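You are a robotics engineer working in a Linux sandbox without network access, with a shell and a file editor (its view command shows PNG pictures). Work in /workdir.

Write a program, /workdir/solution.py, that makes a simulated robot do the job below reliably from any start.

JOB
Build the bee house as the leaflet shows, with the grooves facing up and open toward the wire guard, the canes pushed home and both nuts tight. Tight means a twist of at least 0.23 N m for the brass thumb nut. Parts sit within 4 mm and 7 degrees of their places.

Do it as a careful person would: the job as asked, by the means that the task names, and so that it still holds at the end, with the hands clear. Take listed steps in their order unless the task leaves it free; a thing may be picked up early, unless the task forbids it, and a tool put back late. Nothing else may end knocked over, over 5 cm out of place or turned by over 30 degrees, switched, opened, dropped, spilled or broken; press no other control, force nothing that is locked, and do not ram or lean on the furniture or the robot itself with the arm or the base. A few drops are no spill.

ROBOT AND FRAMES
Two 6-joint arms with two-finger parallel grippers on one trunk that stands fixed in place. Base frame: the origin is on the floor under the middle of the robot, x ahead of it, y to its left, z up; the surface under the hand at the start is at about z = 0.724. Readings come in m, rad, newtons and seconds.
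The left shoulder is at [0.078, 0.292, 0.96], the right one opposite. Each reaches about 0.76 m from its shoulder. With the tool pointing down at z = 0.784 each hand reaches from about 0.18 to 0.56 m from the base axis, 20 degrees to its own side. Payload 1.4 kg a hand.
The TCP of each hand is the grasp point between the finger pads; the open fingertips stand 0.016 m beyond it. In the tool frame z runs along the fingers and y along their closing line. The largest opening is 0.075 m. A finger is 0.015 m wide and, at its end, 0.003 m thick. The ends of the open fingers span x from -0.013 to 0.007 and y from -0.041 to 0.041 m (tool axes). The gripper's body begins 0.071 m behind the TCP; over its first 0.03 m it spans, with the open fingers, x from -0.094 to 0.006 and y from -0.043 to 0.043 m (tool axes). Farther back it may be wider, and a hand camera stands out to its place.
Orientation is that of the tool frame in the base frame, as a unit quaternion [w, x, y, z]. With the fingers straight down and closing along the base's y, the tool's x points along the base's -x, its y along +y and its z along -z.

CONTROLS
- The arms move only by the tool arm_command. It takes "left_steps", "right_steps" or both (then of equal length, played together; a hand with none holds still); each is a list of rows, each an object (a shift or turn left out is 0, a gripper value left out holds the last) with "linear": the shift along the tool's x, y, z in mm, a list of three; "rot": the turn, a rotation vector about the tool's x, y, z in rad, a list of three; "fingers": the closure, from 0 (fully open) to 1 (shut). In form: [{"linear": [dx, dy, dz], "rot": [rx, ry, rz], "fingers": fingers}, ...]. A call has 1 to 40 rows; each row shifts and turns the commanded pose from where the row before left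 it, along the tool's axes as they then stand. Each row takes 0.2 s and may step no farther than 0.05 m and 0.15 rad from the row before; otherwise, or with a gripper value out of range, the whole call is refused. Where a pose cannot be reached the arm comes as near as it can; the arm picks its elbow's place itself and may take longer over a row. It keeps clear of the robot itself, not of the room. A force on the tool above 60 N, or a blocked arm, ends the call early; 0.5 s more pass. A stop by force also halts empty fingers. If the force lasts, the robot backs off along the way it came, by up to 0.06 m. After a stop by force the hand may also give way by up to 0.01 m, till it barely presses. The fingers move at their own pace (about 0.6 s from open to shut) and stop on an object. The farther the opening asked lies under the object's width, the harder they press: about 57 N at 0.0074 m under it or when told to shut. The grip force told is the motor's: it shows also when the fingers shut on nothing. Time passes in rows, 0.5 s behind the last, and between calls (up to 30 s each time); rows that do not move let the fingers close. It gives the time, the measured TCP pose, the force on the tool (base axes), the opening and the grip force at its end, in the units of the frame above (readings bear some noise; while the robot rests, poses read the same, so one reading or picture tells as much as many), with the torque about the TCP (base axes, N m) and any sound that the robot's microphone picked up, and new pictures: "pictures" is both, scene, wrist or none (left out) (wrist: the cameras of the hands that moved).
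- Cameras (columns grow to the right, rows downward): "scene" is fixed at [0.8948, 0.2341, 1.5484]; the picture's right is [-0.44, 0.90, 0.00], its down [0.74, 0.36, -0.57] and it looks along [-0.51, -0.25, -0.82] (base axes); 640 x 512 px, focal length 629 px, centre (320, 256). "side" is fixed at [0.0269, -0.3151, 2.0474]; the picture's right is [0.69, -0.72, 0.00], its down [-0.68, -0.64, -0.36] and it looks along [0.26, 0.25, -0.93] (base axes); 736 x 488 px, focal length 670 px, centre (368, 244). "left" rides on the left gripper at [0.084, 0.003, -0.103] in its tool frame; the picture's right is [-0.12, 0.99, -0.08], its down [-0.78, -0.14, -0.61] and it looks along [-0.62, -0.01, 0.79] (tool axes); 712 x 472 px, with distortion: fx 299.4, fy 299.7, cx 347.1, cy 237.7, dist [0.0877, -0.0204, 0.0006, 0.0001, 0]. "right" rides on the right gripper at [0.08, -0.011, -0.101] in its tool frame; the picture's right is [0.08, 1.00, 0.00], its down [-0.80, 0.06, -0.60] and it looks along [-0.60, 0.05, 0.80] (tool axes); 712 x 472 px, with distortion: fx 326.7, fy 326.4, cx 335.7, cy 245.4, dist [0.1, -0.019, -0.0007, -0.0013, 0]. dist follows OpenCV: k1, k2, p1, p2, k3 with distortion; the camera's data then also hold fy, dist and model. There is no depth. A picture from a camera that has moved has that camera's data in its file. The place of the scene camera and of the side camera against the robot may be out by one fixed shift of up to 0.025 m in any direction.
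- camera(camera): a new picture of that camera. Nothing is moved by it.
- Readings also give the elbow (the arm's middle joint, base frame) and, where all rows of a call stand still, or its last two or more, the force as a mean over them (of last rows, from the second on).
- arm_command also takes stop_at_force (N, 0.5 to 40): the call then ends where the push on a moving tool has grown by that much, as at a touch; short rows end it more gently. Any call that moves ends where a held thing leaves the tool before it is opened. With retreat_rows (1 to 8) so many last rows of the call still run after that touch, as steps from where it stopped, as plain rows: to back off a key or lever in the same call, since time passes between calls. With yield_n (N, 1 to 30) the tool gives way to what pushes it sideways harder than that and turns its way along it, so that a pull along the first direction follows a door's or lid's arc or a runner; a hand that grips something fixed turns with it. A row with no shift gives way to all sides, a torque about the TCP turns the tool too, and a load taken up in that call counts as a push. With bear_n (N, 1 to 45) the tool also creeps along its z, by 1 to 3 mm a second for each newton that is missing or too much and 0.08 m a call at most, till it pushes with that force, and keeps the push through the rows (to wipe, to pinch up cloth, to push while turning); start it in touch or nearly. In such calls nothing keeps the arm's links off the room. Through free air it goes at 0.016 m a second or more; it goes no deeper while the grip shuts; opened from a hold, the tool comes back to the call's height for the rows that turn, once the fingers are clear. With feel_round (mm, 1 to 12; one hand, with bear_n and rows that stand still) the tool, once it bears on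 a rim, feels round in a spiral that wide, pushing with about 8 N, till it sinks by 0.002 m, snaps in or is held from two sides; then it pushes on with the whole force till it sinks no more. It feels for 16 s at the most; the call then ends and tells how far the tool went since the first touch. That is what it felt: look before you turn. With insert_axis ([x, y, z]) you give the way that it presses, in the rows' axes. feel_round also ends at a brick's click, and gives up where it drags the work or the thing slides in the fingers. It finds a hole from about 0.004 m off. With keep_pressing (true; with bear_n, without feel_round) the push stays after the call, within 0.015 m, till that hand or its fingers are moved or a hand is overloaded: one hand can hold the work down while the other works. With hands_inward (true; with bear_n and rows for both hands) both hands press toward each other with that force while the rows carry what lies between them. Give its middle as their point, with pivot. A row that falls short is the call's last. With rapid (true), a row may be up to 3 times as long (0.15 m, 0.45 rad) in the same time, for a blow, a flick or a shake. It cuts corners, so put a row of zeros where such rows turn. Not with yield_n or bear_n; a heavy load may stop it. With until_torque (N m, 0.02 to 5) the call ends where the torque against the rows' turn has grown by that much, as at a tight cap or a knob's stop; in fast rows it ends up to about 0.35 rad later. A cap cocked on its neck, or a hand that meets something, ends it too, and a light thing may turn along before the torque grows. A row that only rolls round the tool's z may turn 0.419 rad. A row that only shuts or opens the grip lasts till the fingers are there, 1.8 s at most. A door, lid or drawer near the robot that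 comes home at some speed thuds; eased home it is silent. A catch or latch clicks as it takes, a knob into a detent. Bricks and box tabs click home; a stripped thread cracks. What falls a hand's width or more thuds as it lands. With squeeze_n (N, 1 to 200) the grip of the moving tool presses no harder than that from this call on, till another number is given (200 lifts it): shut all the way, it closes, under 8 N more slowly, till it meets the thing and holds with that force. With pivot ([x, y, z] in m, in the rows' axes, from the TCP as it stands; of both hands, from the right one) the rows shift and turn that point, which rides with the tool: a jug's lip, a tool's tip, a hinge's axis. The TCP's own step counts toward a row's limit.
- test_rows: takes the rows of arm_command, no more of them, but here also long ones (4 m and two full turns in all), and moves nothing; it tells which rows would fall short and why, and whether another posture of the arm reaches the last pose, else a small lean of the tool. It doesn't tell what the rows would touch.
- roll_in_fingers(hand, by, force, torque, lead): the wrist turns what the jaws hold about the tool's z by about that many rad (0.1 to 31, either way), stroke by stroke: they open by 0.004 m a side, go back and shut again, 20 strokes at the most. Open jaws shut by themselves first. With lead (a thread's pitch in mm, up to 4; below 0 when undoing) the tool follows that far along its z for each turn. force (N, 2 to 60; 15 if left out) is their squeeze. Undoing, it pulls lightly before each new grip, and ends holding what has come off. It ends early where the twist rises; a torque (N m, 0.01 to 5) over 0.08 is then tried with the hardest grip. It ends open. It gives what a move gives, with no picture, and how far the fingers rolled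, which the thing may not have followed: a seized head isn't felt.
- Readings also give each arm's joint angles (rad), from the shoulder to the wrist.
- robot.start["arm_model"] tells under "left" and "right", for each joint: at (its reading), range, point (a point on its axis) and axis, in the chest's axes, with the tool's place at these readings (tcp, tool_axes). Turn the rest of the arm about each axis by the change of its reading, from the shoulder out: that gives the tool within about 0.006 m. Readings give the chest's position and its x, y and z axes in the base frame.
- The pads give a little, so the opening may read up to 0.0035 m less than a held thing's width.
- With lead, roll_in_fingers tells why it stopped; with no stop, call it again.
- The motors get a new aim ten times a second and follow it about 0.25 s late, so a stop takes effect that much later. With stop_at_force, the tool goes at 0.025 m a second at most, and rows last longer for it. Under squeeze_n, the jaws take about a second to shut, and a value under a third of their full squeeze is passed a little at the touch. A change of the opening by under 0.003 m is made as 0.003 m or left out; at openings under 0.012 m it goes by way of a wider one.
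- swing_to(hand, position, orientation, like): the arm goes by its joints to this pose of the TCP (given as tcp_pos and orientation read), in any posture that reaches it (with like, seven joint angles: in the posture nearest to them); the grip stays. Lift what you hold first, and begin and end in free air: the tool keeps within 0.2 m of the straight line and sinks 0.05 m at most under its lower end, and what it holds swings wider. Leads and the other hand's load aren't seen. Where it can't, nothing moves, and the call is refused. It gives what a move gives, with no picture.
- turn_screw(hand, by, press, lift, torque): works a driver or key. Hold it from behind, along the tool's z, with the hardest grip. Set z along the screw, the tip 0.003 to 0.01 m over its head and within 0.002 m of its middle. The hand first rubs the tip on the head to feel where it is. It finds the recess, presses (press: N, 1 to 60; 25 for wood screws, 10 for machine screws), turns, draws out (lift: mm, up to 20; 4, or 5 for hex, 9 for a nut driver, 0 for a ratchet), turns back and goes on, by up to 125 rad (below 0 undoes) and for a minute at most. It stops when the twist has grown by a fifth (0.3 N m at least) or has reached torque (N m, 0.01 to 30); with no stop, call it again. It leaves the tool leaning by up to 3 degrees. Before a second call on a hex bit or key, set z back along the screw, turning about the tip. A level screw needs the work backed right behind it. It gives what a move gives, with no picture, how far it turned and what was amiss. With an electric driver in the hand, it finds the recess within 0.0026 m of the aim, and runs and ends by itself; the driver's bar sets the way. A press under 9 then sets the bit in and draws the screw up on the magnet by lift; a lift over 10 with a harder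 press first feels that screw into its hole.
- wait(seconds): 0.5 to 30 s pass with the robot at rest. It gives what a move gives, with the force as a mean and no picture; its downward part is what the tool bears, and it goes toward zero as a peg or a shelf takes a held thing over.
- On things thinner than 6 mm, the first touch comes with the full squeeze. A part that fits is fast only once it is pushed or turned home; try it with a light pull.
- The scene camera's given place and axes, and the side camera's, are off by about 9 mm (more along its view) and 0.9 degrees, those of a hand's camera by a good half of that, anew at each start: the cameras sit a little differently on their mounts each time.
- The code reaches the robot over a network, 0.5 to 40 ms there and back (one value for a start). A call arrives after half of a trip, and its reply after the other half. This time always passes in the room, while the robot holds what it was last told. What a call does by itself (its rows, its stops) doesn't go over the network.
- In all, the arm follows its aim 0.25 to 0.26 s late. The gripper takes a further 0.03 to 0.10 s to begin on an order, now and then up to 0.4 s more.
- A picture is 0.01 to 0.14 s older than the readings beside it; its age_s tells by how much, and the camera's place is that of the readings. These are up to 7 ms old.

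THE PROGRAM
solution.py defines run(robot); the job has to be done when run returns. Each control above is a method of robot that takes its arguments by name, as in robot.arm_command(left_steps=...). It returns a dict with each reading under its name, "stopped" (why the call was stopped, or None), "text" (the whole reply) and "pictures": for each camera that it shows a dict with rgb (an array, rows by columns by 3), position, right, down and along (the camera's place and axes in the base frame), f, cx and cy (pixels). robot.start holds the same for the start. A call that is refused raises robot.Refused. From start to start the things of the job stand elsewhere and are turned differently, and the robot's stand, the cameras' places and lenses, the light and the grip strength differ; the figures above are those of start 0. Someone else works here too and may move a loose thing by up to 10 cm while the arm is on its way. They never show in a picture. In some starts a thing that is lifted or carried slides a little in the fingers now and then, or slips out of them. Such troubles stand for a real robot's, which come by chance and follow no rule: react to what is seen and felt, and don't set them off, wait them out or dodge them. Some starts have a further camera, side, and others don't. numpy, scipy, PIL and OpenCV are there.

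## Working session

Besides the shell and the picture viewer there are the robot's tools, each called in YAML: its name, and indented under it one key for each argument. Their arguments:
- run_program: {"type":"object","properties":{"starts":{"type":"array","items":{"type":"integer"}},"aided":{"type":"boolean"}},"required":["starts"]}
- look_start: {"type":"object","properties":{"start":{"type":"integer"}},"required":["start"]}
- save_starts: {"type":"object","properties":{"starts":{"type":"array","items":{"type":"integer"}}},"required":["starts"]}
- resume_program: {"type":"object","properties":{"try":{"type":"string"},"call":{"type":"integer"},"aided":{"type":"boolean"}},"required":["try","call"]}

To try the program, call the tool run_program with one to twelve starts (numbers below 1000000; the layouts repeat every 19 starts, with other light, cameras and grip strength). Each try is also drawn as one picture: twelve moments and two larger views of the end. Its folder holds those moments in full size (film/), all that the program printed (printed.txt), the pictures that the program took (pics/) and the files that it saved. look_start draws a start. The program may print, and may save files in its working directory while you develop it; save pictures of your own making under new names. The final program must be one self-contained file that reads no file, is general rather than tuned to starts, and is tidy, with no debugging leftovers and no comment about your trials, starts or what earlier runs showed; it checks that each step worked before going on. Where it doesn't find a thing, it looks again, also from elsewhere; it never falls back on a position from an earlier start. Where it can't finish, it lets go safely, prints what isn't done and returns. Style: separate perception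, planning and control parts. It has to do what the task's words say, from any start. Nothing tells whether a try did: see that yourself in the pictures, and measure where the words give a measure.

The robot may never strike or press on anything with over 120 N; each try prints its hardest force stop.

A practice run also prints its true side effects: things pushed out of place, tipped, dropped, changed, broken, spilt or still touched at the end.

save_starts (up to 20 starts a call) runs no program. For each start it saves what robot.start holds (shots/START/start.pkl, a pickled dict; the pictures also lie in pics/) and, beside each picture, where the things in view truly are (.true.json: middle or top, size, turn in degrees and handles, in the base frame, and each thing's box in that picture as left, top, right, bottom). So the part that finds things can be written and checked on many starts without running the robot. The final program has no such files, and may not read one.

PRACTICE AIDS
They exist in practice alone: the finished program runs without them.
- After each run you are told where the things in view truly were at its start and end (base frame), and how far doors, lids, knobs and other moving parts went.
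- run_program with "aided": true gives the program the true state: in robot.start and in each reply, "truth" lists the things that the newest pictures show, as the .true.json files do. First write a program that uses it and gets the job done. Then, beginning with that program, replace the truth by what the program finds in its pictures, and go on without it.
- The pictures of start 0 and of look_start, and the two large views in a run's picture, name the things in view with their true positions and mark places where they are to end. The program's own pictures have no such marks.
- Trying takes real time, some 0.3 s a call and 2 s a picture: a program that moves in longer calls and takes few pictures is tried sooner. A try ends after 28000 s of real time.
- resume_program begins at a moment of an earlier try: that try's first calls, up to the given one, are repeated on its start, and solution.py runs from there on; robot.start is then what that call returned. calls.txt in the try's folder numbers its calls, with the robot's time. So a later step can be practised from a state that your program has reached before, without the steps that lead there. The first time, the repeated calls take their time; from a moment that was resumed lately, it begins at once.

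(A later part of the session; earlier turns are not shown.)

run_program:
  starts: [181,182,183,184,185,186,187,188]

```text
start 181: the program ran to its end; ended at 1519 s after 536 calls; force stops 0; side effects: none; picture: runs/075_start181/film.png
truly, at the start (base frame, m): bee house floor middle [0.406, -0.04, 0.781], turned -87.0 degrees; pale nest tray middle [0.319, -0.33, 0.726], turned -87.0 degrees; pale nest tray middle [0.262, -0.236, 0.726], turned -81.0 degrees; pale nest tray middle [0.206, 0.086, 0.726], turned -88.0 degrees; dark nest tray middle [0.26, 0.164, 0.726], turned -75.0 degrees; dark nest tray middle [0.278, -0.486, 0.726], turned -153.0 degrees; dark nest tray middle [0.259, 0.244, 0.726], turned -85.0 degrees; cane block middle [0.241, -0.018, 0.73], turned -57.0 degrees; cane block middle [0.265, -0.119, 0.73], turned -31.0 degrees; bamboo cane middle [0.393, 0.375, 0.73], turned -83.0 degrees; bamboo cane middle [0.396, 0.345, 0.73], turned -83.0 degrees; bamboo cane middle [0.4, 0.312, 0.73], turned -83.0 degrees; bamboo cane middle [0.411, 0.281, 0.73], turned -85.0 degrees; short wall middle [0.451, -0.171, 0.769], turned 7.0 degrees; long wall middle [0.454, -0.199, 0.769], turned 7.0 degrees; short wall middle [0.457, -0.226, 0.769], turned 7.0 degrees
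truly, at the end (base frame, m): bee house floor middle [0.381, -0.03, 0.781], turned -91.0 degrees; pale nest tray middle [0.386, 0.004, 0.752], turned -91.0 degrees; pale nest tray middle [0.385, 0.004, 0.768], turned -91.0 degrees; pale nest tray middle [0.385, 0.004, 0.784], turned -92.0 degrees; dark nest tray middle [0.384, -0.065, 0.784], turned -92.0 degrees; dark nest tray middle [0.384, -0.065, 0.752], turned -92.0 degrees; dark nest tray middle [0.384, -0.065, 0.768], turned -92.0 degrees; cane block middle [0.386, 0.004, 0.804], turned -91.0 degrees; cane block middle [0.384, -0.065, 0.804], turned -90.0 degrees; bamboo cane middle [0.379, 0.017, 0.804], turned -91.0 degrees; bamboo cane middle [0.379, -0.008, 0.804], turned -91.0 degrees; bamboo cane middle [0.377, -0.052, 0.804], turned -89.0 degrees; bamboo cane middle [0.377, -0.077, 0.804], turned -90.0 degrees; short wall middle [0.385, -0.03, 0.775], turned -1.0 degrees; long wall middle [0.443, -0.031, 0.775], turned 89.0 degrees; short wall middle [0.386, 0.039, 0.775], turned -1.0 degrees
The bee house is built and both nuts are tight.
real 2828 in calls 2539 calls 537

start 182: the program ran to its end; ended at 1780 s after 580 calls; force stops 0; side effects: none; picture: runs/075_start182/film.png
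truly, at the start (base frame, m): bee house floor middle [0.438, -0.113, 0.782], turned -92.0 degrees; pale nest tray middle [0.35, 0.197, 0.727], turned 114.0 degrees; pale nest tray middle [0.247, -0.257, 0.727], turned -108.0 degrees; pale nest tray middle [0.243, -0.392, 0.727], turned -65.0 degrees; dark nest tray middle [0.262, 0.112, 0.727], turned -90.0 degrees; dark nest tray middle [0.483, -0.415, 0.727], turned 93.0 degrees; dark nest tray middle [0.289, -0.151, 0.727], turned -131.0 degrees; cane block middle [0.257, -0.038, 0.731], turned -115.0 degrees; cane block middle [0.315, 0.042, 0.731], turned 109.0 degrees; bamboo cane middle [0.48, 0.292, 0.73], turned -92.0 degrees; bamboo cane middle [0.479, 0.261, 0.73], turned -92.0 degrees; bamboo cane middle [0.478, 0.228, 0.73], turned -92.0 degrees; bamboo cane middle [0.477, 0.196, 0.73], turned -92.0 degrees; short wall middle [0.456, -0.257, 0.77], turned -2.0 degrees; long wall middle [0.455, -0.285, 0.77], turned -2.0 degrees; short wall middle [0.454, -0.313, 0.77], turned -2.0 degrees
truly, at the end (base frame, m): bee house floor middle [0.38, -0.087, 0.782], turned -98.0 degrees; pale nest tray middle [0.388, -0.054, 0.753], turned -98.0 degrees; pale nest tray middle [0.388, -0.054, 0.785], turned -99.0 degrees; pale nest tray middle [0.389, -0.054, 0.769], turned -99.0 degrees; dark nest tray middle [0.379, -0.122, 0.769], turned -98.0 degrees; dark nest tray middle [0.378, -0.122, 0.785], turned -98.0 degrees; dark nest tray middle [0.378, -0.121, 0.753], turned -98.0 degrees; cane block middle [0.378, -0.122, 0.805], turned -97.0 degrees; cane block middle [0.388, -0.054, 0.805], turned -99.0 degrees; bamboo cane middle [0.371, -0.133, 0.804], turned -98.0 degrees; bamboo cane middle [0.38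, -0.065, 0.804], turned -99.0 degrees; bamboo cane middle [0.384, -0.041, 0.804], turned -98.0 degrees; short wall middle [0.383, -0.088, 0.776], turned -8.0 degrees; long wall middle [0.441, -0.096, 0.776], turned 82.0 degrees; short wall middle [0.394, -0.019, 0.776], turned -8.0 degrees; wire guard middle [0.32, -0.079, 0.775], turned 82.0 degrees
The bee house is built and both nuts are tight.
real 3376 in calls 2941 calls 581

start 183: the program ran to its end; ended at 1276 s after 487 calls; force stops 0; side effects: none; picture: runs/075_start183/film.png
truly, at the start (base frame, m): bee house floor middle [0.547, -0.027, 0.791], turned -85.0 degrees; pale nest tray middle [0.421, 0.37, 0.736], turned -102.0 degrees; pale nest tray middle [0.345, -0.316, 0.736], turned -77.0 degrees; pale nest tray middle [0.357, 0.061, 0.736], turned -114.0 degrees; dark nest tray middle [0.338, -0.145, 0.736], turned -93.0 degrees; dark nest tray middle [0.353, -0.044, 0.736], turned -6.0 degrees; dark nest tray middle [0.341, -0.214, 0.736], turned -97.0 degrees; cane block middle [0.352, 0.141, 0.74], turned 87.0 degrees; cane block middle [0.37, 0.225, 0.74], turned 86.0 degrees; bamboo cane middle [0.577, 0.41, 0.739], turned -93.0 degrees; bamboo cane middle [0.582, 0.378, 0.739], turned -95.0 degrees; bamboo cane middle [0.58, 0.346, 0.739], turned -93.0 degrees; bamboo cane middle [0.55, 0.317, 0.739], turned -94.0 degrees; short wall middle [0.541, -0.138, 0.779], turned -3.0 degrees; long wall middle [0.54, -0.166, 0.779], turned -3.0 degrees; short wall middle [0.538, -0.194, 0.779], turned -3.0 degrees
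truly, at the end (base frame, m): bee house floor middle [0.367, -0.014, 0.791], turned -93.0 degrees; pale nest tray middle [0.373, 0.02, 0.778], turned -93.0 degrees; pale nest tray middle [0.373, 0.02, 0.794], turned -93.0 degrees; pale nest tray middle [0.372, 0.019, 0.762], turned -94.0 degrees; dark nest tray middle [0.368, -0.049, 0.794], turned -94.0 degrees; dark nest tray middle [0.369, -0.049, 0.762], turned -93.0 degrees; dark nest tray middle [0.369, -0.049, 0.778], turned -93.0 degrees; cane block middle [0.368, -0.049, 0.814], turned -93.0 degrees; bamboo cane middle [0.366, 0.008, 0.813], turned -92.0 degrees; bamboo cane middle [0.363, -0.036, 0.813], turned -93.0 degrees; bamboo cane middle [0.361, -0.06, 0.813], turned -94.0 degrees; bamboo cane middle [0.367, 0.033, 0.813], turned -92.0 degrees; short wall middle [0.375, 0.054, 0.785], turned -3.0 degrees; long wall middle [0.429, -0.018, 0.784], turned 87.0 degrees; short wall middle [0.366, -0.083, 0.784], turned -3.0 degrees; wire guard middle [0.307, -0.011, 0.784], turned 87.0 degrees
The bee house is built and both nuts are tight.
real 2783 in calls 2580 calls 488

start 184: the program ran to its end; ended at 1235 s after 464 calls; force stops 0; side effects: none; picture: runs/075_start184/film.png
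truly, at the start (base frame, m): bee house floor middle [0.456, -0.051, 0.783], turned -95.0 degrees; pale nest tray middle [0.291, 0.367, 0.728], turned -160.0 degrees; pale nest tray middle [0.316, -0.26, 0.728], turned -103.0 degrees; pale nest tray middle [0.29, -0.364, 0.728], turned -24.0 degrees; dark nest tray middle [0.325, -0.048, 0.728], turned 178.0 degrees; dark nest tray middle [0.244, -0.055, 0.728], turned -170.0 degrees; dark nest tray middle [0.278, -0.152, 0.728], turned -94.0 degrees; cane block middle [0.279, 0.065, 0.732], turned -101.0 degrees; cane block middle [0.304, 0.186, 0.732], turned 174.0 degrees; bamboo cane middle [0.48, 0.381, 0.731], turned -89.0 degrees; bamboo cane middle [0.48, 0.35, 0.731], turned -89.0 degrees; bamboo cane middle [0.48, 0.317, 0.731], turned -89.0 degrees; bamboo cane middle [0.481, 0.285, 0.731], turned -89.0 degrees; short wall middle [0.482, -0.169, 0.771], turned 1.0 degrees; long wall middle [0.482, -0.197, 0.771], turned 1.0 degrees; short wall middle [0.483, -0.225, 0.771], turned 1.0 degrees
truly, at the end (base frame, m): bee house floor middle [0.38, -0.023, 0.783], turned -90.0 degrees; pale nest tray middle [0.384, 0.011, 0.77], turned -90.0 degrees; pale nest tray middle [0.383, 0.011, 0.786], turned -91.0 degrees; pale nest tray middle [0.383, 0.011, 0.754], turned -90.0 degrees; dark nest tray middle [0.383, -0.058, 0.754], turned -90.0 degrees; dark nest tray middle [0.383, -0.058, 0.77], turned -90.0 degrees; dark nest tray middle [0.383, -0.058, 0.786], turned -90.0 degrees; cane block middle [0.383, -0.057, 0.806], turned -89.0 degrees; cane block middle [0.384, 0.012, 0.806], turned -90.0 degrees; short wall middle [0.383, 0.046, 0.777], turned 0.0 degrees; long wall middle [0.441, -0.023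, 0.776], turned 90.0 degrees; short wall middle [0.383, -0.023, 0.776], turned 0.0 degrees; wire guard middle [0.319, -0.023, 0.776], turned 90.0 degrees; short wall middle [0.383, -0.092, 0.776], turned 0.0 degrees; red roof middle [0.377, -0.024, 0.835], turned -90.0 degrees; brass thumb nut middle [0.408, 0.011, 0.846], turned -142.0 degrees
The bee house is built and both nuts are tight.
real 2597 in calls 2397 calls 465

start 185: the program ran to its end; ended at 1411 s after 538 calls; force stops 0; side effects: none; picture: runs/075_start185/film.png
truly, at the start (base frame, m): bee house floor middle [0.434, -0.006, 0.777], turned -79.0 degrees; pale nest tray middle [0.303, 0.042, 0.722], turned -164.0 degrees; pale nest tray middle [0.242, 0.256, 0.722], turned -86.0 degrees; pale nest tray middle [0.286, -0.147, 0.722], turned -84.0 degrees; dark nest tray middle [0.244, 0.16, 0.722], turned -84.0 degrees; dark nest tray middle [0.263, -0.345, 0.722], turned 168.0 degrees; dark nest tray middle [0.32, -0.212, 0.722], turned 97.0 degrees; cane block middle [0.252, 0.332, 0.726], turned -80.0 degrees; cane block middle [0.295, -0.062, 0.726], turned -66.0 degrees; bamboo cane middle [0.451, 0.415, 0.726], turned -88.0 degrees; bamboo cane middle [0.452, 0.385, 0.726], turned -88.0 degrees; bamboo cane middle [0.454, 0.351, 0.726], turned -88.0 degrees; bamboo cane middle [0.446, 0.32, 0.726], turned -88.0 degrees; short wall middle [0.465, -0.134, 0.765], turned 2.0 degrees; long wall middle [0.465, -0.162, 0.765], turned 2.0 degrees; short wall middle [0.466, -0.19, 0.765], turned 2.0 degrees
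truly, at the end (base frame, m): bee house floor middle [0.375, -0.003, 0.777], turned -88.0 degrees; pale nest tray middle [0.379, 0.032, 0.748], turned -89.0 degrees; pale nest tray middle [0.378, 0.032, 0.78], turned -90.0 degrees; pale nest tray middle [0.378, 0.031, 0.764], turned -89.0 degrees; dark nest tray middle [0.38, -0.038, 0.764], turned -88.0 degrees; dark nest tray middle [0.38, -0.037, 0.748], turned -88.0 degrees; dark nest tray middle [0.38, -0.037, 0.78], turned -89.0 degrees; cane block middle [0.378, 0.032, 0.8], turned -89.0 degrees; cane block middle [0.381, -0.037, 0.8], turned -87.0 degrees; bamboo cane middle [0.374, -0.026, 0.799], turned -87.0 degrees; bamboo cane middle [0.372, 0.044, 0.799], turned -89.0 degrees; short wall middle [0.377, 0.066, 0.771], turned 2.0 degrees; long wall middle [0.437, -0.001, 0.771], turned 92.0 degrees; short wall middle [0.381, -0.072, 0.771], turned 2.0 degrees; wire guard middle [0.315, -0.005, 0.771], turned 92.0 degrees; short wall middle [0.379, -0.003, 0.771], turned 2.0 degrees
The bee house is built and both nuts are tight.
real 2904 in calls 2676 calls 539

start 186: the program ran to its end; ended at 1099 s after 310 calls; force stops 0; side effects: none; picture: runs/075_start186/film.png
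truly, at the start (base frame, m): bee house floor middle [0.473, -0.116, 0.787], turned -90.0 degrees; pale nest tray middle [0.265, -0.339, 0.732], turned -49.0 degrees; pale nest tray middle [0.22, -0.144, 0.732], turned 132.0 degrees; pale nest tray middle [0.305, 0.065, 0.732], turned -79.0 degrees; dark nest tray middle [0.273, 0.322, 0.732], turned -72.0 degrees; dark nest tray middle [0.202, -0.492, 0.732], turned -127.0 degrees; dark nest tray middle [0.32, -0.208, 0.732], turned 8.0 degrees; cane block middle [0.299, 0.191, 0.736], turned -163.0 degrees; cane block middle [0.259, -0.007, 0.736], turned -89.0 degrees; bamboo cane middle [0.5, 0.293, 0.736], turned -96.0 degrees; bamboo cane middle [0.506, 0.261, 0.736], turned -95.0 degrees; bamboo cane middle [0.482, 0.232, 0.736], turned -96.0 degrees; bamboo cane middle [0.49, 0.197, 0.736], turned -96.0 degrees; short wall middle [0.438, -0.253, 0.775], turned -6.0 degrees; long wall middle [0.435, -0.281, 0.775], turned -6.0 degrees; short wall middle [0.432, -0.309, 0.775], turned -6.0 degrees
truly, at the end (base frame, m): bee house floor middle [0.445, -0.137, 0.787], turned -112.0 degrees; pale nest tray middle [0.462, -0.106, 0.79], turned -112.0 degrees; pale nest tray middle [0.461, -0.106, 0.758], turned -112.0 degrees; pale nest tray middle [0.462, -0.107, 0.774], turned -113.0 degrees; dark nest tray middle [0.435, -0.17, 0.774], turned -112.0 degrees; dark nest tray middle [0.436, -0.171, 0.79], turned -110.0 degrees; dark nest tray middle [0.435, -0.171, 0.758], turned -112.0 degrees; cane block middle [0.413, -0.093, 0.81], turned -102.0 degrees; cane block middle [0.436, -0.171, 0.81], turned -110.0 degrees; bamboo cane middle [0.435, -0.157, 0.81], turned -110.0 degrees; bamboo cane middle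 [0.426, -0.181, 0.81], turned -110.0 degrees; bamboo cane middle [0.39, -0.075, 0.808], turned -103.0 degrees; bamboo cane middle [0.409, -0.05, 0.756], turned -83.0 degrees; short wall middle [0.438, -0.253, 0.775], turned -6.0 degrees; long wall middle [0.435, -0.281, 0.775], turned -6.0 degrees; short wall middle [0.432, -0.309, 0.775], turned -6.0 degrees
Stopped: the cane is out of reach. Not done: fitting a cane, fitting a short wall, fitting a long wall, fitting a wire guard, fitting a roof, fitting a nut, tightening the nuts.
real 1821 in calls 1481 calls 311

start 187: the program ran to its end; ended at 1465 s after 562 calls; force stops 0; side effects: none; picture: runs/075_start187/film.png
truly, at the start (base frame, m): bee house floor middle [0.42, -0.089, 0.785], turned -85.0 degrees; pale nest tray middle [0.3, -0.166, 0.73], turned -173.0 degrees; pale nest tray middle [0.225, -0.429, 0.73], turned 152.0 degrees; pale nest tray middle [0.269, -0.009, 0.73], turned 122.0 degrees; dark nest tray middle [0.211, -0.126, 0.73], turned 143.0 degrees; dark nest tray middle [0.232, 0.305, 0.73], turned -136.0 degrees; dark nest tray middle [0.235, -0.3, 0.73], turned -58.0 degrees; cane block middle [0.211, 0.15, 0.734], turned -80.0 degrees; cane block middle [0.228, 0.063, 0.734], turned -81.0 degrees; bamboo cane middle [0.428, 0.32, 0.734], turned -90.0 degrees; bamboo cane middle [0.428, 0.289, 0.734], turned -90.0 degrees; bamboo cane middle [0.428, 0.256, 0.734], turned -90.0 degrees; bamboo cane middle [0.428, 0.224, 0.734], turned -90.0 degrees; short wall middle [0.424, -0.23, 0.773], turned 0.0 degrees; long wall middle [0.424, -0.258, 0.773], turned 0.0 degrees; short wall middle [0.424, -0.286, 0.773], turned 0.0 degrees
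truly, at the end (base frame, m): bee house floor middle [0.38, -0.07, 0.785], turned -98.0 degrees; pale nest tray middle [0.388, -0.036, 0.756], turned -98.0 degrees; pale nest tray middle [0.388, -0.036, 0.788], turned -99.0 degrees; pale nest tray middle [0.388, -0.036, 0.772], turned -99.0 degrees; dark nest tray middle [0.379, -0.104, 0.756], turned -98.0 degrees; dark nest tray middle [0.378, -0.104, 0.772], turned -98.0 degrees; dark nest tray middle [0.379, -0.104, 0.788], turned -98.0 degrees; cane block middle [0.379, -0.104, 0.808], turned -97.0 degrees; cane block middle [0.388, -0.036, 0.808], turned -99.0 degrees; bamboo cane middle [0.374, -0.091, 0.807], turned -96.0 degrees; bamboo cane middle [0.384, -0.023, 0.807], turned -99.0 degrees; bamboo cane middle [0.371, -0.116, 0.808], turned -97.0 degrees; bamboo cane middle [0.38, -0.047, 0.807], turned -99.0 degrees; short wall middle [0.383, -0.07, 0.779], turned -8.0 degrees; long wall middle [0.44, -0.078, 0.779], turned 82.0 degrees; short wall middle [0.393, -0.002, 0.779], turned -8.0 degrees
The bee house is built and both nuts are tight.
real 3162 in calls 2896 calls 563

start 188: the program ran to its end; ended at 822 s after 264 calls; force stops 0; side effects: none; picture: runs/075_start188/film.png
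truly, at the start (base frame, m): bee house floor middle [0.477, -0.052, 0.787], turned -106.0 degrees; pale nest tray middle [0.244, -0.427, 0.732], turned -8.0 degrees; pale nest tray middle [0.333, 0.303, 0.732], turned 69.0 degrees; pale nest tray middle [0.321, 0.19, 0.732], turned 80.0 degrees; dark nest tray middle [0.256, -0.186, 0.732], turned 90.0 degrees; dark nest tray middle [0.282, 0.032, 0.732], turned -68.0 degrees; dark nest tray middle [0.311, -0.08, 0.732], turned -80.0 degrees; cane block middle [0.307, 0.115, 0.736], turned 85.0 degrees; cane block middle [0.236, -0.302, 0.736], turned -156.0 degrees; bamboo cane middle [0.53, 0.362, 0.735], turned -98.0 degrees; bamboo cane middle [0.526, 0.332, 0.735], turned -98.0 degrees; bamboo cane middle [0.521, 0.299, 0.735], turned -98.0 degrees; bamboo cane middle [0.502, 0.27, 0.735], turned -99.0 degrees; short wall middle [0.451, -0.181, 0.775], turned -8.0 degrees; long wall middle [0.447, -0.209, 0.775], turned -8.0 degrees; short wall middle [0.444, -0.237, 0.775], turned -8.0 degrees
truly, at the end (base frame, m): bee house floor middle [0.427, -0.032, 0.787], turned -96.0 degrees; pale nest tray middle [0.435, 0.001, 0.79], turned -96.0 degrees; pale nest tray middle [0.434, 0.001, 0.758], turned -96.0 degrees; pale nest tray middle [0.434, 0.002, 0.774], turned -96.0 degrees; dark nest tray middle [0.428, -0.067, 0.79], turned -95.0 degrees; dark nest tray middle [0.427, -0.067, 0.774], turned -96.0 degrees; dark nest tray middle [0.427, -0.067, 0.758], turned -96.0 degrees; cane block middle [0.428, -0.067, 0.81], turned -97.0 degrees; cane block middle [0.435, 0.002, 0.81], turned -94.0 degrees; bamboo cane middle [0.428, -0.01, 0.809], turned -95.0 degrees; bamboo cane middle [0.423, -0.054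, 0.809], turned -97.0 degrees; bamboo cane middle [0.521, 0.299, 0.735], turned -98.0 degrees; bamboo cane middle [0.429, 0.015, 0.809], turned -94.0 degrees; short wall middle [0.451, -0.181, 0.775], turned -8.0 degrees; long wall middle [0.447, -0.209, 0.775], turned -8.0 degrees; short wall middle [0.444, -0.237, 0.775], turned -8.0 degrees
Stopped: the cane is out of reach. Not done: fitting a cane, fitting a short wall, fitting a long wall, fitting a wire guard, fitting a roof, fitting a nut, tightening the nuts.
real 1185 in calls 938 calls 265
```

```bash
cd /workdir && ./sm 075
```

```text
075_start181 | 18:DTr f1 f1 | 31:PTr f2 f1 | 47:PTr(10) | 55:PTr f1 f1 | 67:DTl(9) | 75:DTl f1 f1 | 88:DTl(9) | 96:DTr f1 f1 | 109:PTr(11) | 117:PTr f2 f1 | 133:CBr f2 f1 | 149:CBl(8) | 158:CBr f1 f1 | 179:drag | 188:Cl f1 P | 202:Cl f1 P | 215:Cl f1 P | 229:Cl(6) f1 P | 244:drag | 253:SWr f1 | 265:SWr f1 | 276:SWr f1 | 287:WGr f1 P | 301:LWr f1 | 312:Rl(7) f1 | 327:Nl f2 | 346:Nl 
   !!353 the nut has been moved | 362:Nl f1 434:N9=0.08 447:N1=0.42 508:N9=0.02 520:N1=0.40 531:N1=0.38
075_start182 | 23:DTr f1 f1 | 35:PTl(9) | 44:PTr f2 f1 | 61:DTr f2 f1 | 77:PTr(9) | 85:PTr f1 f1 | 97:PTr(26) shove | 101:PTr(9) | 109:PTr f1 f1 | 121:DTl(inf) shove | 125:DTl(inf) shove | 129:DTr(16) | 138:DTl f1 f1 | 151:CBr 
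   !!156 the right hand was held up | 158:CBr | 166:CBr 
   !!171 the cane block is turned otherwise than planned | 175:CBr 
   !!180 the cane block is turned otherwise than planned | 185:CBr f2 f1 | 202:CBl(8) | 211:CBr 
   !!217 the right hand was held up | 219:CBr f1 f1 | 231:drag | 239:Cl f1 P | 254:Cl f1 P | 269:Cl f1 P | 284:Cl f1 P | 299:drag | 307:SWr f1 | 318:SWr f1 | 329:SWr f1 | 340:WGr f1 P | 354:LWr f1 | 365:Rl(7) f1 | 380:Nl f2 | 400:Nl(8) | 408:Nr f1 482:N9=0.01 493:N1=0.39 552:N9=0.03 566:N1=0.37 575:N1=0.37
075_start183 | 8:DTr f1 f1 | 20:PTr f1 f1 | 32:DTr f1 f1 | 44:PTl f3 f1 | 64:DTr f1 f1 | 77:PTr f1 f1 | 89:CBl(8) | 98:CBr f1 f1 | 111:CBl(8) | 119:CBr f1 f1 | 132:drag | 140:Cl f1 P | 155:Cl f1 P | 169:Cl 
   !!173 the cane has been moved | 173:Cl(5) f1 P | 187:Cl(7) f1 P | 202:drag | 210:SWr f1 | 221:SWr f1 | 232:SWr f1 | 243:WGr f1 | 254:LWr f1 | 265:Rl f1 | 280:Nl f1 | 294:Nl 
   !!298 the left hand was held up | 300:Nl f1 366:N8=0.02 383:N1=0.02 397:N1=0.38 457:N9=0.04 473:N1=0.40 482:N1=0.42
075_start184 | 8:PTr f1 f1 | 20:DTl f1 f1 | 33:PTl f2 f1 | 49:DTl f1 f1 | 61:PTr f1 f1 | 74:DTr f2 f1 | 90:CBl f1 f1 | 103:CBr 
   !!105 the cane block is turned otherwise than planned | 105:CBr f1 f1 | 117:drag | 125:Cl f1 P | 140:Cl f1 P | 155:Cl f1 P | 169:Cl f1 P | 183:drag | 192:SWr f1 | 204:SWr 
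   !!208 the right hand was held up | 210:SWr f1 | 221:SWr f1 | 232:WGr f1 P | 246:LWr f1 P | 260:Rl f1 | 275:Nl f2 | 294:Nl f1 365:N9=0.13 375:N1=0.49 436:N9=0.04 450:N1=0.39 459:N1=0.57
075_start185 | 8:PTl f1 f1 | 20:DTr f1 f1 | 33:PTl(9) | 42:PTr f1 f1 | 55:DTl(9) | 64:DTr f1 f1 | 77:PTl(9) | 86:PTl f1 f1 | 98:DTr(11) | 106:DTr f1 f1 | 120:CBr 
   !!124 the cane block is turned otherwise than planned | 128:CBl 
   !!130 the cane block is turned otherwise than planned | 130:CBr f2 f1 | 147:CBl(8) | 156:CBl f1 f1 | 168:drag | 175:Cl f1 P | 188:Cl f1 P | 201:Cl f1 P | 215:Cl f1 P | 230:drag | 240:SWr f1 | 252:SWr f1 | 263:SWr f1 | 274:WGr f1 P | 288:LWr f1 | 299:Rl f1 | 314:Nl f1 | 328:Nl f1 400:N9=-0.01 415:N1=0.36 476:N9=0.02 490:N1=0.13 499:N1=0.11 508:N1=0.16 519:N1=0.10 526:N1=0.20 533:N1=0.18
075_start186 | 8:DTr f1 f1 | 20:PTl f1 f1 | 33:PTr f1 f1 | 46:DTl(9) | 55:DTr f1 f1 | 68:PTr(22) pick | 76:PTr f1 f1 | 88:DTl(inf) pick 
   !!93 no free way for the right hand f1 f1 | 102:CBl f4 f1 | 125:CBr(8) | 134:CBr 
   !!135 the cane block is turned otherwise than planned | 135:CBr f1 f1 | 147:drag | 155:Cl f1 
   !!170 the cane has not stayed in its place | 170:Cr f2 
   !!203 the cane has not stayed in its place | 203:Cl f1 P | 217:Cl f2 
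   !!244 the cane has not stayed in its place | 244:Cl(6) f2 
   !!266 the cane has not stayed in its place | 266:Cr f2 
   !!286 the cane has not stayed in its place | 286:Cr f1 P | 300:Cl(inf) | 300:Cr(11) 
   !!309 the cane has been moved | 309:Cl(inf) 
   !!309 the cane is out of reach | 309:Cl(inf) 
   !!309 the cane is out of reach | 309:Cl(inf) 
   !!309 the cane is out of reach | 309:Cl(inf) 
   !!309 the cane is out of reach | 309:Cl(inf) 
   !!309 the cane is out of reach | 309:Cl(inf) 
   !!309 the cane is out of reach | 309:Cl(inf) 
   !!309 the cane is out of reach 
309 Traceback Traceback (most recent call last):
  File "solution.py", line 2461, in main
    builder.build()
    ~~~~~~~~~~~~~^^
  File "solution.py", line 2437, in build
    self.persist(self.advance, goals)
    ~~~~~~~~~~~~^^^^^^^^^^^^^^^^^^^^^
  File "solution.py", line 2430, in persist
    raise Setback(setback) from None
<run_path>.Setback: the cane is out of reach

310     trim r [-0.25 -1.4 0.36] [0.07 -0.35 -0.41]

075_start187 | 8:PTl f1 f1 | 21:DTl(10) 
   !!25 the dark tray has been moved | 25:DTl(12) f2 f1 | 42:PTl f1 f1 | 54:DTl(14) | 62:DTl f1 f1 | 74:PTr(10) | 83:PTr f1 f1 | 95:DTl(inf) pick | 103:DTr f1 f1 | 115:CBl(9) | 124:CBl f1 f1 | 136:CBl(10) | 144:CBr f1 f1 | 157:drag | 165:Cl f1 P | 180:Cl f1 P | 195:Cl f1 P | 210:Cl f1 P | 225:drag | 234:SWr f1 | 245:SWr f1 | 256:SWr f1 | 267:WGr f1 P | 281:LWr f1 | 292:Rl(7) | 300:Rr f1 | 315:Nl f1 | 330:Nl(7) | 338:Nr f2 415:N9=0.02 428:N1=0.13 434:N1=0.10 440:N1=0.05 447:N1=0.15 453:N1=0.11 460:N1=0.12 467:N1=0.09 527:N9=0.05 540:N1=0.37 551:N1=0.09 557:N1=0.38
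075_start188 | 8:DTr 
   !!12 the dark tray has been moved | 12:DTr f1 f1 | 24:PTl(9) | 33:PTr f2 f1 | 50:DTr f1 f1 | 62:PTl(9) | 71:PTr f1 f1 | 84:PTr(10) | 92:PTr f1 f1 | 104:DTl(10) | 114:DTr f1 f1 | 127:CBr | 135:CBr f1 f1 | 147:CBr(23) pick | 155:CBl f2 f1 | 172:drag | 182:Cl f1 P | 197:Cl f3 P | 225:Cl(inf) | 225:Cr(18) 
   !!229 the cane has been moved | 229:Cl(inf) 
   !!232 the cane is out of reach | 232:Cl(inf) 
   !!235 the cane is out of reach | 235:Cl(inf) 
   !!248 the cane is out of reach | 248:Cl f1 P | 263:Cl(inf) | 263:Cl(inf) 
   !!263 the cane is out of reach | 263:Cl(inf) 
   !!263 the cane is out of reach | 263:Cl(inf) 
   !!263 the cane is out of reach | 263:Cl(inf) 
   !!263 the cane is out of reach | 263:Cl(inf) 
   !!263 the cane is out of reach | 263:Cl(inf) 
   !!263 the cane is out of reach | 263:Cl(inf) 
   !!263 the cane is out of reach | 263:Cl(inf) 
   !!263 the cane is out of reach 
263 Traceback Traceback (most recent call last):
  File "solution.py", line 2461, in main
    builder.build()
    ~~~~~~~~~~~~~^^
  File "solution.py", line 2437, in build
    self.persist(self.advance, goals)
    ~~~~~~~~~~~~^^^^^^^^^^^^^^^^^^^^^
  File "solution.py", line 2430, in persist
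    raise Setback(setback) from None
<run_path>.Setback: the cane is out of reach

264     trim r [1.3 0.74 -0.03] [-0.14 -0.51 0.07]
```

```bash
cd /workdir && cat src/70_job.py
```

```text
# =============================================================================
# Control: the job
# =============================================================================

SURVEY = {
    "left": [(290, 130, 930, 0, -15), (400, 150, 930, -10, 5), (290, 330, 930, 0, -20), (300, 250, 930, 55, 5),
             (440, 340, 930, 0, 0), (400, 330, 920, -60, 15), (300, 360, 930, -10, 20), (500, 300, 930, 0, 15)],
    "right": [(250, -240, 950, -50, 10), (250, -245, 930, 0, -12), (380, -170, 930, -10, 0), (330, -170, 920, 60, 10),
              (290, -70, 930, 0, -15), (400, -70, 930, 10, 10), (350, -100, 920, -45, 20), (300, -170, 930, 0, 20)],
}


def survey(robot, hands):
    """Views of the whole table from both hands."""
    views = [hand.view for hand in hands]
    for places in zip(*(SURVEY[hand.side] for hand in hands)):
        rows = [hand.rows(hand.paced(hand.joints_for(straight(hand.pose, pose(*place) @ DOWN)), 230))
                for hand, place in zip(hands, places)]
        count = max(map(len, rows)) + 1
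        reply = robot.arm_command(pictures="wrist", **{
            hand.side + "_steps": some + [{"linear": [0, 0, 0]}] * (count - len(some)) for hand, some in zip(hands, rows)})
        for hand in hands:
            hand.read(reply)
            views.append(View(hand.picture, hand.arm, hand.joints, hand.width))
    return views


class Builder:
    """Carries out the steps with both hands, looking before and after each."""

    PATIENCE = 7  # setbacks that one step may have
    FREE_TURNS = 4.5  # turns that a nut surely runs before it meets the roof
    TIGHT = 0.36  # N m as the wrist reads it, with room for the friction of its joint

    def __init__(self, robot):
        self.robot = robot
        self.hands = [Hand(robot, side) for side in ("left", "right")]
        self.room = Room(survey(robot, self.hands))
        self.planner = Planner(self.room, self.hands)
        self.steps = leaflet_steps()
        self.free_turns = {}

    @property
    def floor(self):
        return self.room.all(FLOOR)[0]

    def look(self, hands, doubts):
        """Corrects the hands, their loads and the parts in view by a picture from each hand."""
        for hand in hands:
            picture = hand.picture or self.robot.camera(camera=hand.side)["pictures"][hand.side]
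            hand.view = View(picture, hand.arm, hand.joints, hand.width, self.planner.other(hand).solids)
            hand.drift, hand.picture = np.eye(4), None
            if hand.held:
                hand.held.attach(hand.view)
        headings = {part: part.pose[:3, 0] for part in [*doubts, *(hand.held for hand in hands if hand.held)]}
        fit = self.room.observe([hand.view for hand in hands], doubts)
        for hand in hands:
            hand.drift = twist(untwist(hand.view.pose @ inverse(hand.arm.tool(hand.joints) @ hand.arm.mount())))
            if hand.held:
                hand.held.attach(hand)
        trace_look(self, hands, doubts, fit)
        for part, heading in headings.items():
            if dot(heading, part.pose[:3, 0]) < (0.98 if part.parent in hands else 0):
                raise Setback(f"the {part.shape.name} is turned otherwise than planned")
        return fit

    def travel(self, hand, tool, width=None, picture=False):
        """Takes a hand to a pose by a free way; the other hand makes room if it has to."""
        near = self.planner.berth(hand, arm_solids(hand.arm, hand.arm.joints(tool), tool, OPEN, hand.load)[None])[0] < 30
        way = None if near else self.planner.route(hand, tool, width or hand.width)
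        if way is None:
            if tool is not self.planner.homes[hand]:
                self.park(self.planner.other(hand))
            way = self.planner.route(hand, tool, width or hand.width)
        if way is None:
            raise Setback(f"no free way for the {hand.side} hand")
        hand.fly(way, width, picture=picture)

    def park(self, hand):
        if norm((hand.pose - self.planner.homes[hand])[:3, 3]) > 20:
            self.travel(hand, self.planner.homes[hand])

    def watch(self, hand, point, parts, skip=0, height=70):
        """Brings a hand's camera to where it sees these parts; tells whether there is such a place."""
        for tool in self.planner.viewpoints(hand, point, parts, height)[skip:skip + 3]:
            if norm((tool - hand.pose)[:3, 3]) < 30 and np.trace(tool[:3, :3].T @ hand.pose[:3, :3]) > 2.95:
                return True
            if self.planner.route(hand, tool, hand.width) is not None:
                self.travel(hand, tool, None if hand.held else OPEN, picture=True)
                return True
        return False

    def search(self, shape, near=(400, 0)):
        """Looks for one more part of a shape: from three sides round a place, then all over the table."""
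        places = np.array(list(itertools.product((250, 450, 650), range(-480, 480, 190))))
        places = sorted(places[self.planner.inland(places) > -120], key=lambda place: norm(place - near))
        goals, views = next(filter(None, self.steps), []), []
        seats = [floor.pose @ goal.at(distance) for floor in self.room.all(FLOOR) for goal in goals if goal.shape is shape
                 for distance in np.arange(0, goal.gates[0], 8)]
        for number, place in enumerate(np.array([near] * 3 + places)):
            ghosts = [Part(shape, pose(*place + offset, self.room.table)) for offset in itertools.product((-70, 0, 70), repeat=2)]
            skip = 6 * number * (number < 3) + self.planner.setbacks % 4
            for hand in sorted(self.hands, key=lambda hand: norm(hand.arm.base[:2] - place)):
                if not hand.held and self.watch(hand, ghosts[4].middle, ghosts, skip, height=160):
                    self.look([hand], {})
                    views, area = views[-2:] + [hand.view], (place - 140, place + 140)
                    found = len(views) > 1 and self.room.detect_fallen(
                        shape, views, *area, seats * (number < 3), slanted=number == 2 and shape in FLAT_PARTS)
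                    if found := found or number > 1 and self.room.detect(shape, views, 1, *area):
                        self.room.resolve(found, views)
                        return found[0]
                    break
        raise Setback(f"no {shape.name} is to be seen")

    def find_again(self, part):
        """Searches for a part that is not where it was; what it carries has gone with it."""
        family, parts, clutter = self.room.family(part), self.room.parts, self.room.clutter
        self.room.parts = [other for other in parts if other not in family]
        self.room.clutter = np.concatenate([clutter, solids_of(family)])
        try:
            found = self.search(assembly(part, family), part.middle[:2])
        finally:
            self.room.parts, self.room.clutter = parts, clutter
        part.pose, part.direction_proof, part.failed_grasps = found.pose, found.direction_proof, []

    def confirm(self, hand, part):
        """Looks at a resting part; if it is not where it was, it is searched for."""
        doubt = (1, 0.5, 0, 3, 0, 0.5) if part.parent else (15, 2, 0, 0, 0, 1) if part.shape is CANE else NUDGED
        if self.look([hand], {part: TUMBLED if part.face else doubt}).quality(part) < 0.5:
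            self.relocate([hand], part.parent or part)

    def check_house(self, eyes, doubts=()):
        doubts = {self.floor: NUDGED, **dict(doubts)}
        if (fit := self.look(eyes, doubts)).quality(self.floor, unseen=1.0) >= 0.5:
            return fit
        self.relocate(eyes, self.floor)
        return self.look(eyes, doubts)

    def relocate(self, eyes, part):
        if self.look(eyes, {part: PUSHED}).quality(part) < 0.55:
            self.find_again(part)
            raise Setback(f"the {part.shape.name} has been moved")

    def grip(self, hand, part, grasp, skew=0):
        """Looks at a part from just above and shuts the fingers on it; a grasp counts as failed until it holds."""
        opening = opening_for(part, skew)
        part.failed_grasps.append(grasp)
        self.travel(hand, shift(z=42) @ part.pose @ grasp, opening, picture=True)
        self.confirm(hand, part)
        tool = part.pose @ grasp
        hand.glide(shift(z=30) @ tool, tool)
        trace("   at grip", (inverse(tool) @ hand.pose)[:3, 3])
        hand.set_width(0)
        trace("   width", hand.width)
        if not grasps_on(part.shape, part.face).holds(hand.width):
            hand.set_width(opening)
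            hand.glide(shift(z=42) @ tool)
            raise Setback(f"the grasp of the {part.shape.name} failed")
        part.failed_grasps.pop()
        part.cramped = False

    def pick(self, hand, part, grasp, skew=0):
        self.grip(hand, part, grasp, skew)
        hand.held, hand.held_width, part.pose = part, hand.width, part.pose @ swivel(grasp, skew)
        part.attach(hand)
        part.local = shift(y=-transform(inverse(hand.pose), part.middle)[1]) @ part.local
        unsure = bool(skew) or part.shape is BLOCK
        lift = 100 if part.shape in WALLS else 35
        if part.overlaps([self.floor]):
            lift = max(self.room.table + ROD_TOP + 20 - part.pose[2, 3], 35)
        hand.glide(shift(z=lift) @ hand.pose, speed=120, picture=unsure)
        if unsure:
            self.look([hand], {})

    def let_go(self, hand, parent, width, *way):
        hand.set_width(width)
        hand.held.attach(parent)
        hand.held = None
        hand.glide(*way, speed=140, picture=True)

    def put_down(self, hand, spot):
        part = hand.held
        self.travel(hand, shift(z=35) @ spot @ inverse(part.local), picture=True)
        self.look([hand], {})
        tool = spot @ inverse(part.local)
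        hand.glide(shift(z=25) @ tool, shift(z=-1.5) @ tool)
        self.let_go(hand, None, GRASPS[part.shape].opening, shift(z=42) @ tool)
        part.pose = spot
        self.confirm(hand, part)

    def move(self, part, hand, grasp, spot):
        self.pick(hand, part, grasp)
        self.put_down(hand, spot)

    def shove(self, hand, part, touch, run_up, move):
        """Pushes a flat part over the table with the shut fingers."""
        self.travel(hand, shift(z=40) @ part.pose @ touch, 0, picture=True)
        self.confirm(hand, part)
        tool = part.pose @ touch
        hand.glide(shift(z=30) @ tool, tool)
        hand.glide(move @ run_up @ tool, speed=60)
        part.pose = shift(*transform(hand.pose - run_up @ tool, 16 * Z)[:2]) @ part.pose
        trace("   slid", hand.force, coordinates(part.pose))
        hand.glide(part.pose @ touch, shift(z=40) @ part.pose @ touch, picture=True)
        self.relocate([hand], part)
        trace("   slid", coordinates(part.pose))

    def set_upright(self, part):
        """Takes a fallen part one move nearer to upright; where it cannot be grasped, it is pushed into the open."""
        if move := self.planner.righting(part):
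            return self.move(part, *move)
        effort, hand, *plan = self.planner.shove(part)
        if effort == np.inf:
            raise Setback(f"the {part.shape.name} cannot be set upright")
        self.shove(hand, part, *plan)

    def offset(self, part, goal):
        """How far a part is out of its seat along the way, and its miss across it (floor's axes)."""
        miss = (inverse(self.floor.pose) @ part.pose - goal.seat)[:3, 3]
        return miss @ goal.way_out, miss - (miss @ goal.way_out) * goal.way_out

    def tool_at(self, hand, goal, distance):
        return self.floor.pose @ goal.at(distance) @ inverse(hand.held.local)

    def pass_gate(self, hand, goal, gate, eyes):
        """Takes the held part through a gate; while it is held up, it is drawn back, looked at and tried again."""
        part = hand.held
        on_rod = part.shape not in (CANE, *WALLS)
        ends = np.outer([-1, 1], X * (ROD_X * (part.shape is not NUT) if on_rod else part.shape.bounds[1, 0]))

        def lag_behind(frame):
            return (transform(inverse(self.floor.pose) @ part.pose - frame, ends) @ goal.way_out).max()

        for attempt in range(18 if on_rod else 7):
            if attempt == (1 if part.shape is CANE else 4):
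                self.add_witness(eyes, part)
            doubts = {part: SLID_IN_HAND} if attempt and len(eyes) > 1 and part.shape not in (NUT, ROOF) else {}
            way = entry(goal, gate, unit(-part.local[0, :3] * [1, 1, 0]), attempt)
            if (attempt % 3 == 1 if on_rod else attempt) or (attempt == 0 and part.shape in (ROOF, NUT, *WALLS)):
                hand.glide(self.floor.pose @ shift(*7 * goal.way_out) @ way[0] @ inverse(part.local), picture=True)
                self.check_house(eyes, doubts)
                trace("   before", coordinates(inverse(self.floor.pose @ shift(*7 * goal.way_out) @ way[0]) @ part.pose))
                if lag_behind(way[0]) > 20:
                    break
            tools = self.floor.pose @ way @ inverse(part.local)
            hand.glide(shift(*rotate(self.floor.pose, 4 * goal.way_out)) @ tools[0], tools[0])
            if norm(hand.force) < 3:
                hand.trim()
            hand.play(hand.joints_for(tools), picture=not on_rod)
            if not on_rod:
                self.check_house(eyes)
            trace("   fed", attempt, lag_behind(way[-1]), self.offset(part, goal)[1], hand.force)
            if lag_behind(way[-1]) < (6 if part.shape is CANE else 4.5):
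                return
            hand.glide(shift(*rotate(self.floor.pose, 8 * goal.way_out)) @ hand.pose)
        hand.glide(self.tool_at(hand, goal, goal.clear))
        raise Setback(f"the {part.shape.name} does not go in")

    def add_witness(self, eyes, part):
        """Lets the other hand look on too; tells whether it has joined."""
        other = self.planner.other(eyes[0])
        if joins := other not in eyes and self.watch(other, (part.middle + self.floor.middle) / 2, [part, self.floor]):
            eyes.append(other)
        return joins

    def push_home(self, goal):
        """Pushes a part into its seat with the shut fingers, and looks where it ends."""
        hand, tool = self.planner.push(goal.part, goal)

        def tool_at(distance):
            return self.floor.pose @ goal.at(distance) @ tool

        self.travel(hand, tool_at(max(goal.gap + 16, goal.slack + 10)), 0, picture=True)
        self.inspect([hand], goal, 1)
        hand.glide(tool_at(-10), speed=45, picture=True)
        goal.part.local = goal.seat
        self.check_house([hand])
        lag = max(transform(hand.pose - tool_at(0), 16 * Z) @ rotate(self.floor.pose, goal.way_out), 0)
        trace("   pushed", transform(hand.pose - tool_at(0), 16 * Z), hand.force)
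        goal.part.local = goal.at(lag)
        hand.glide(tool_at(lag + 22), picture=True)
        self.inspect([hand], goal, 0.2 if goal.shape in WALLS else 5)

    def inspect(self, eyes, goal, doubt):
        """Looks where a part sits that has been let go; along its way it may be off by the doubt."""
        part = goal.part
        fit = self.check_house(eyes, {part: np.r_[np.where(goal.way_out, doubt, 1), 1, min(doubt, 3), 1]})
        trace("   placed", fit.quality(part), coordinates(inverse(goal.seat) @ part.local))
        if fit.found[part] < 0.45 * fit.seen[part] - 5:
            part.attach(None)
            goal.part = None
            self.find_again(part)
            raise Setback(f"the {part.shape.name} has not stayed in its place")

    def seat(self, goal):
        """Makes sure that a fitted part is home; if it will not go, it counts as loose again."""
        for limit in (2, 2.5, 3):
            if goal.gap > limit:
                self.push_home(goal)
        if goal.gap > 4:
            goal.part.attach(None)
            goal.part = None
            raise Setback(f"the {goal.shape.name} does not go home")

    def fit(self, hand, goal):
        """Brings the held part into its seat and lets go of it."""
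        part = hand.held
        risk = self.planner.fitting(hand, part, goal, inverse(part.local)[None])
        part.local = part.local @ inverse(alike_turns(part.shape)[risk.argmin()])
        self.travel(hand, self.tool_at(hand, goal, goal.clear), picture=True)
        eyes = [hand]
        if part.shape in (ROOF, NUT):
            self.add_witness(eyes, part)
        if self.check_house(eyes).quality(part) < 0.5 and self.add_witness(eyes, part):
            self.check_house(eyes, {part: SLID_IN_HAND})
        trace("   hover", coordinates(inverse(self.floor.pose @ goal.at(goal.clear)) @ part.pose), "grasp", coordinates(inverse(part.local) @ DOWN))
        for gate in goal.gates:
            self.pass_gate(hand, goal, gate, eyes)
        distance = self.planner.release_distance(hand, goal)
        distance = max(distance + 4, 40) if part.shape is CANE else distance - 0.5
        hand.glide(self.tool_at(hand, goal, distance))
        trace("   release", distance, *self.offset(part, goal), hand.force)
        away = shift(z=ROD_TOP + 35 - transform(inverse(self.floor.pose), hand.pose[:3, 3])[2]) @ hand.pose
        self.let_go(hand, self.floor, GRASPS[part.shape].width + 7, away)
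        goal.part, part.local = part, goal.at(distance * (part.shape is CANE))
        self.inspect(eyes, goal, 5 + goal.gap / 5)

    def bring_floor_near(self, place):
        """Clears a work place and slides the house toward it."""
        def near(aim):
            return norm((coordinates(self.floor.pose)[[0, 1, 3]] - aim) @ np.linalg.inv(WORK_SPREAD)) < 1.4

        for hand in self.hands:
            if hand.held:
                self.put_down(hand, self.planner.resting_place(hand))
        for nut in self.room.loose(NUT):
            if move := not nut.face and self.planner.clearing(nut):
                self.move(nut, *move)
        end = place
        for _ in range(6):
            if near(end):
                return
            frames, end = self.planner.floor_path(place)
            if near(end):
                return
            hand, grasp, count = self.planner.stroke(frames)
            trace("stroke", hand.side, coordinates(grasp @ DOWN), count)
            self.park(self.planner.other(hand))
            self.drag(hand, grasp, frames[1:count])

    def drag(self, hand, grasp, frames):
        """Slides the house along some poses, pushing on where its friction holds the soft arm back."""
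        self.grip(hand, self.floor, grasp)
        self.floor.attach(hand)
        tools, force = frames @ inverse(self.floor.local), np.zeros(3)
        try:
            hand.glide(*tools, speed=70)
            while norm(miss := transform(tools[-1] - hand.pose, 9 * Z) * [1, 1, 0]) > 6 and norm(force) < 9:
                trace("   dragged", hand.force, force, miss)
                force += unit(miss) * min(0.17 * norm(miss), 5)
                hand.glide(tools[-1], speed=50, force=force)
            trace("   dragged", hand.force, force, miss)
            hand.glide(hand.pose)
        finally:
            x, y, _, yaw = coordinates(self.floor.pose @ shift(z=70))[:4]
            self.floor.local, self.floor.parent = pose(x, y, frames[0, 2, 3], yaw), None
            hand.set_width(GRASPS[FLOOR].opening)
        hand.glide(shift(z=75) @ hand.pose, picture=True)
        self.relocate([hand], self.floor)
        trace("   floor", coordinates(self.floor.pose))

    def turn(self, hand, tools, firm):
        """Turns a nut by one stroke; tells the largest twist and the last pose that was reached.

        A firm stroke bears down, so that the house stays put, and goes in steps that shorten as the twist
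        rises. It ends where the twist is enough, or where it levels off or drops because the pads slip.
        """
        hand.set_width(0, squeeze_n=200 if firm else 15)
        path, done, twists = hand.pressing(hand.joints_for(tools), -Z * (14 if firm else 3)), 0, [0.0]
        held = GRASPS[NUT].holds(hand.width)
        while held and done < len(path) - 1 and twists[-1] < self.TIGHT:
            if np.sum(np.array(twists) > 0.2) >= 7 or max(twists) > max(twists[-1] + 0.11, 0.22):
                break
            count = len(path) if not firm else 3 if done > 3 and max(twists[-3:]) < 0.12 else 1
            start, done = done, min(done + count, len(path) - 1)
            hand.play(path[[start, *range(start, done + 1)]])
            twists.append(hand.torque)
            trace("   turned", firm, done, hand.torque, hand.force)
        hand.glide(hand.pose)
        hand.set_width(GRASPS[NUT].width + 11, squeeze_n=200)
        if not held:
            raise Setback("the grasp of the nut failed")
        return max(twists), done

    def tighten(self, nut):
        """Runs a nut down with a light grip, then turns it firmly until the wrist feels enough twist."""
        hand, stroke = self.planner.sweep(nut)
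        self.park(self.planner.other(hand))
        self.travel(hand, shift(*nut.pose[:3, 3] + 40 * Z) @ stroke[0], GRASPS[NUT].opening, picture=True)
        self.check_house([hand])
        hand.glide(shift(*nut.pose[:3, 3] + 25 * Z) @ stroke[0], shift(*nut.pose[:3, 3]) @ stroke[0], picture=True)
        slips, largest = 0, 0.0
        for _ in range(600 // len(stroke)):
            self.check_house([hand], {nut: ON_THREAD})
            gap, tools = nut.local[2, 3] - WALL_TOP - ROOF.level, shift(*nut.pose[:3, 3]) @ stroke
            trace("  nut", hand.side, len(stroke), gap, (hand.pose - tools[0])[:3, 3], coordinates(self.floor.pose)[[0, 1, 3]])
            firm = self.free_turns[nut] <= 0 or gap < 1 or largest > 0.1
            self.free_turns[nut] = 0 if firm else self.free_turns[nut] - len(stroke) / 50
            largest, done = self.turn(hand, tools, firm)
            hand.play(hand.joints_for(tools[done::-1]), picture=True)
            hand.trim()
            slips += firm and largest > 0.8 * self.TIGHT
            if firm and largest >= self.TIGHT or slips == 2:
                return hand.glide(shift(z=35) @ tools[0])
        raise Setback("the nut does not get tight")

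    def take_next(self, goals):
        """Takes up a part for one of these goals, or first sets it upright or brings it within reach."""
        for part in self.room.parts:
            if part.face and not part.parent:
                return self.set_upright(part)
        cost, part, hand, grasp = self.planner.choose(goals)
        trace("PLAN", part.shape.name, hand.side, cost, coordinates(part.pose)[[0, 1, 3]], coordinates(grasp @ DOWN)[[0, 3, 4]])
        risk = self.planner.taking(hand, part, part.pose, grasp[None])[0] if cost < np.inf else cost
        if risk > 7 and part.shape in FLAT_PARTS:
            remedies = {self.pick: self.planner.skewed_grasp(part), self.shove: self.planner.shove(part)}
            remedy, (effort, helper, *plan) = min(remedies.items(), key=lambda item: item[1][0])
            if effort < risk:
                trace("slide", remedy.__name__, risk, effort, helper.side, plan[-1][:2, 3] if len(plan) > 2 else plan[-1], coordinates(part.pose @ plan[0] @ DOWN))
                return remedy(helper, part, *plan)
        if risk > 12 and not part.cramped:
            part.cramped = True
            return self.take_next(goals)
        if cost == np.inf:
            if part in self.room.astray:
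                self.find_again(part)
            raise Setback(f"the {part.shape.name} is out of reach")
        self.pick(hand, part, grasp)

    def advance(self, goals):
        """Reaches one of these goals and takes it off the list."""
        for _ in range(12):
            for goal in goals:
                if not goal.part:
                    goal.adopt([part for part in self.room.all(goal.shape) if not part.parent], self.floor)
                if goal.part:
                    self.seat(goal)
                    return goals.remove(goal)
            hand = next((hand for hand in self.hands if hand.held), None)
            if not hand:
                self.take_next(goals)
                continue
            goal, spot = self.planner.destination(hand, goals)
            if spot is None:
                self.fit(hand, goal)
            else:
                self.put_down(hand, spot)
        raise Setback(f"no grasp suits the {goals[0].shape.name}")

    def take_stock(self):
        """Searches for what has slipped out of a hand or has not been seen yet."""
        for hand in self.hands:
            if hand.held and hand.width < hand.held_width / 2:
                part, hand.held = hand.held, None
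                part.attach(None)
                self.find_again(part)
        while missing := self.room.missing():
            self.search(missing[0])

    def persist(self, task, *arguments):
        """Carries out a task, trying it again after a setback."""
        for self.planner.setbacks in range(self.PATIENCE + 1):
            save(self)
            try:
                self.take_stock()
                return task(*arguments)
            except (Setback, self.robot.Refused) as setback:
                trace("SETBACK", setback)
                if self.planner.setbacks == self.PATIENCE:
                    raise Setback(setback) from None

    def build(self):
        for goals in filter(None, self.steps):
            if goals[0].shape in WORK_PLACES:
                self.persist(self.bring_floor_near, WORK_PLACES[goals[0].shape])
            while goals:
                self.persist(self.advance, goals)
        nuts = self.room.all(NUT)
        self.free_turns = dict.fromkeys(nuts, self.FREE_TURNS)
        for nut in nuts + nuts[:1]:
            self.persist(self.tighten, nut)

    def withdraw(self):
        """Sets down what the hands still hold and takes them clear."""
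        for hand in self.hands:
            with contextlib.suppress(Setback):
                if hand.held:
                    self.put_down(hand, self.planner.resting_place(hand))
            with contextlib.suppress(Setback):
                if hand.held:
                    hand.glide(shift(z=self.room.table - hand.held.solids[..., 2].min()) @ hand.pose, stop_at_force=6)
            with contextlib.suppress(Setback):
                if hand.held:
                    self.let_go(hand, None, GRASPS[hand.held.shape].opening, shift(z=60) @ hand.pose)
                self.park(hand)


def run(robot):
    builder = Builder(robot)
    try:
        builder.build()
        print("The bee house is built and both nuts are tight.")
    except Exception as reason:
        left = [f"fitting a {goal.shape.name}" for goals in builder.steps for goal in goals] + ["tightening the nuts"]
        print(f"Stopped: {reason}. Not done: {', '.join(dict.fromkeys(left))}.")
        trace("Traceback", _tb.format_exc(-3))
    builder.withdraw()
```

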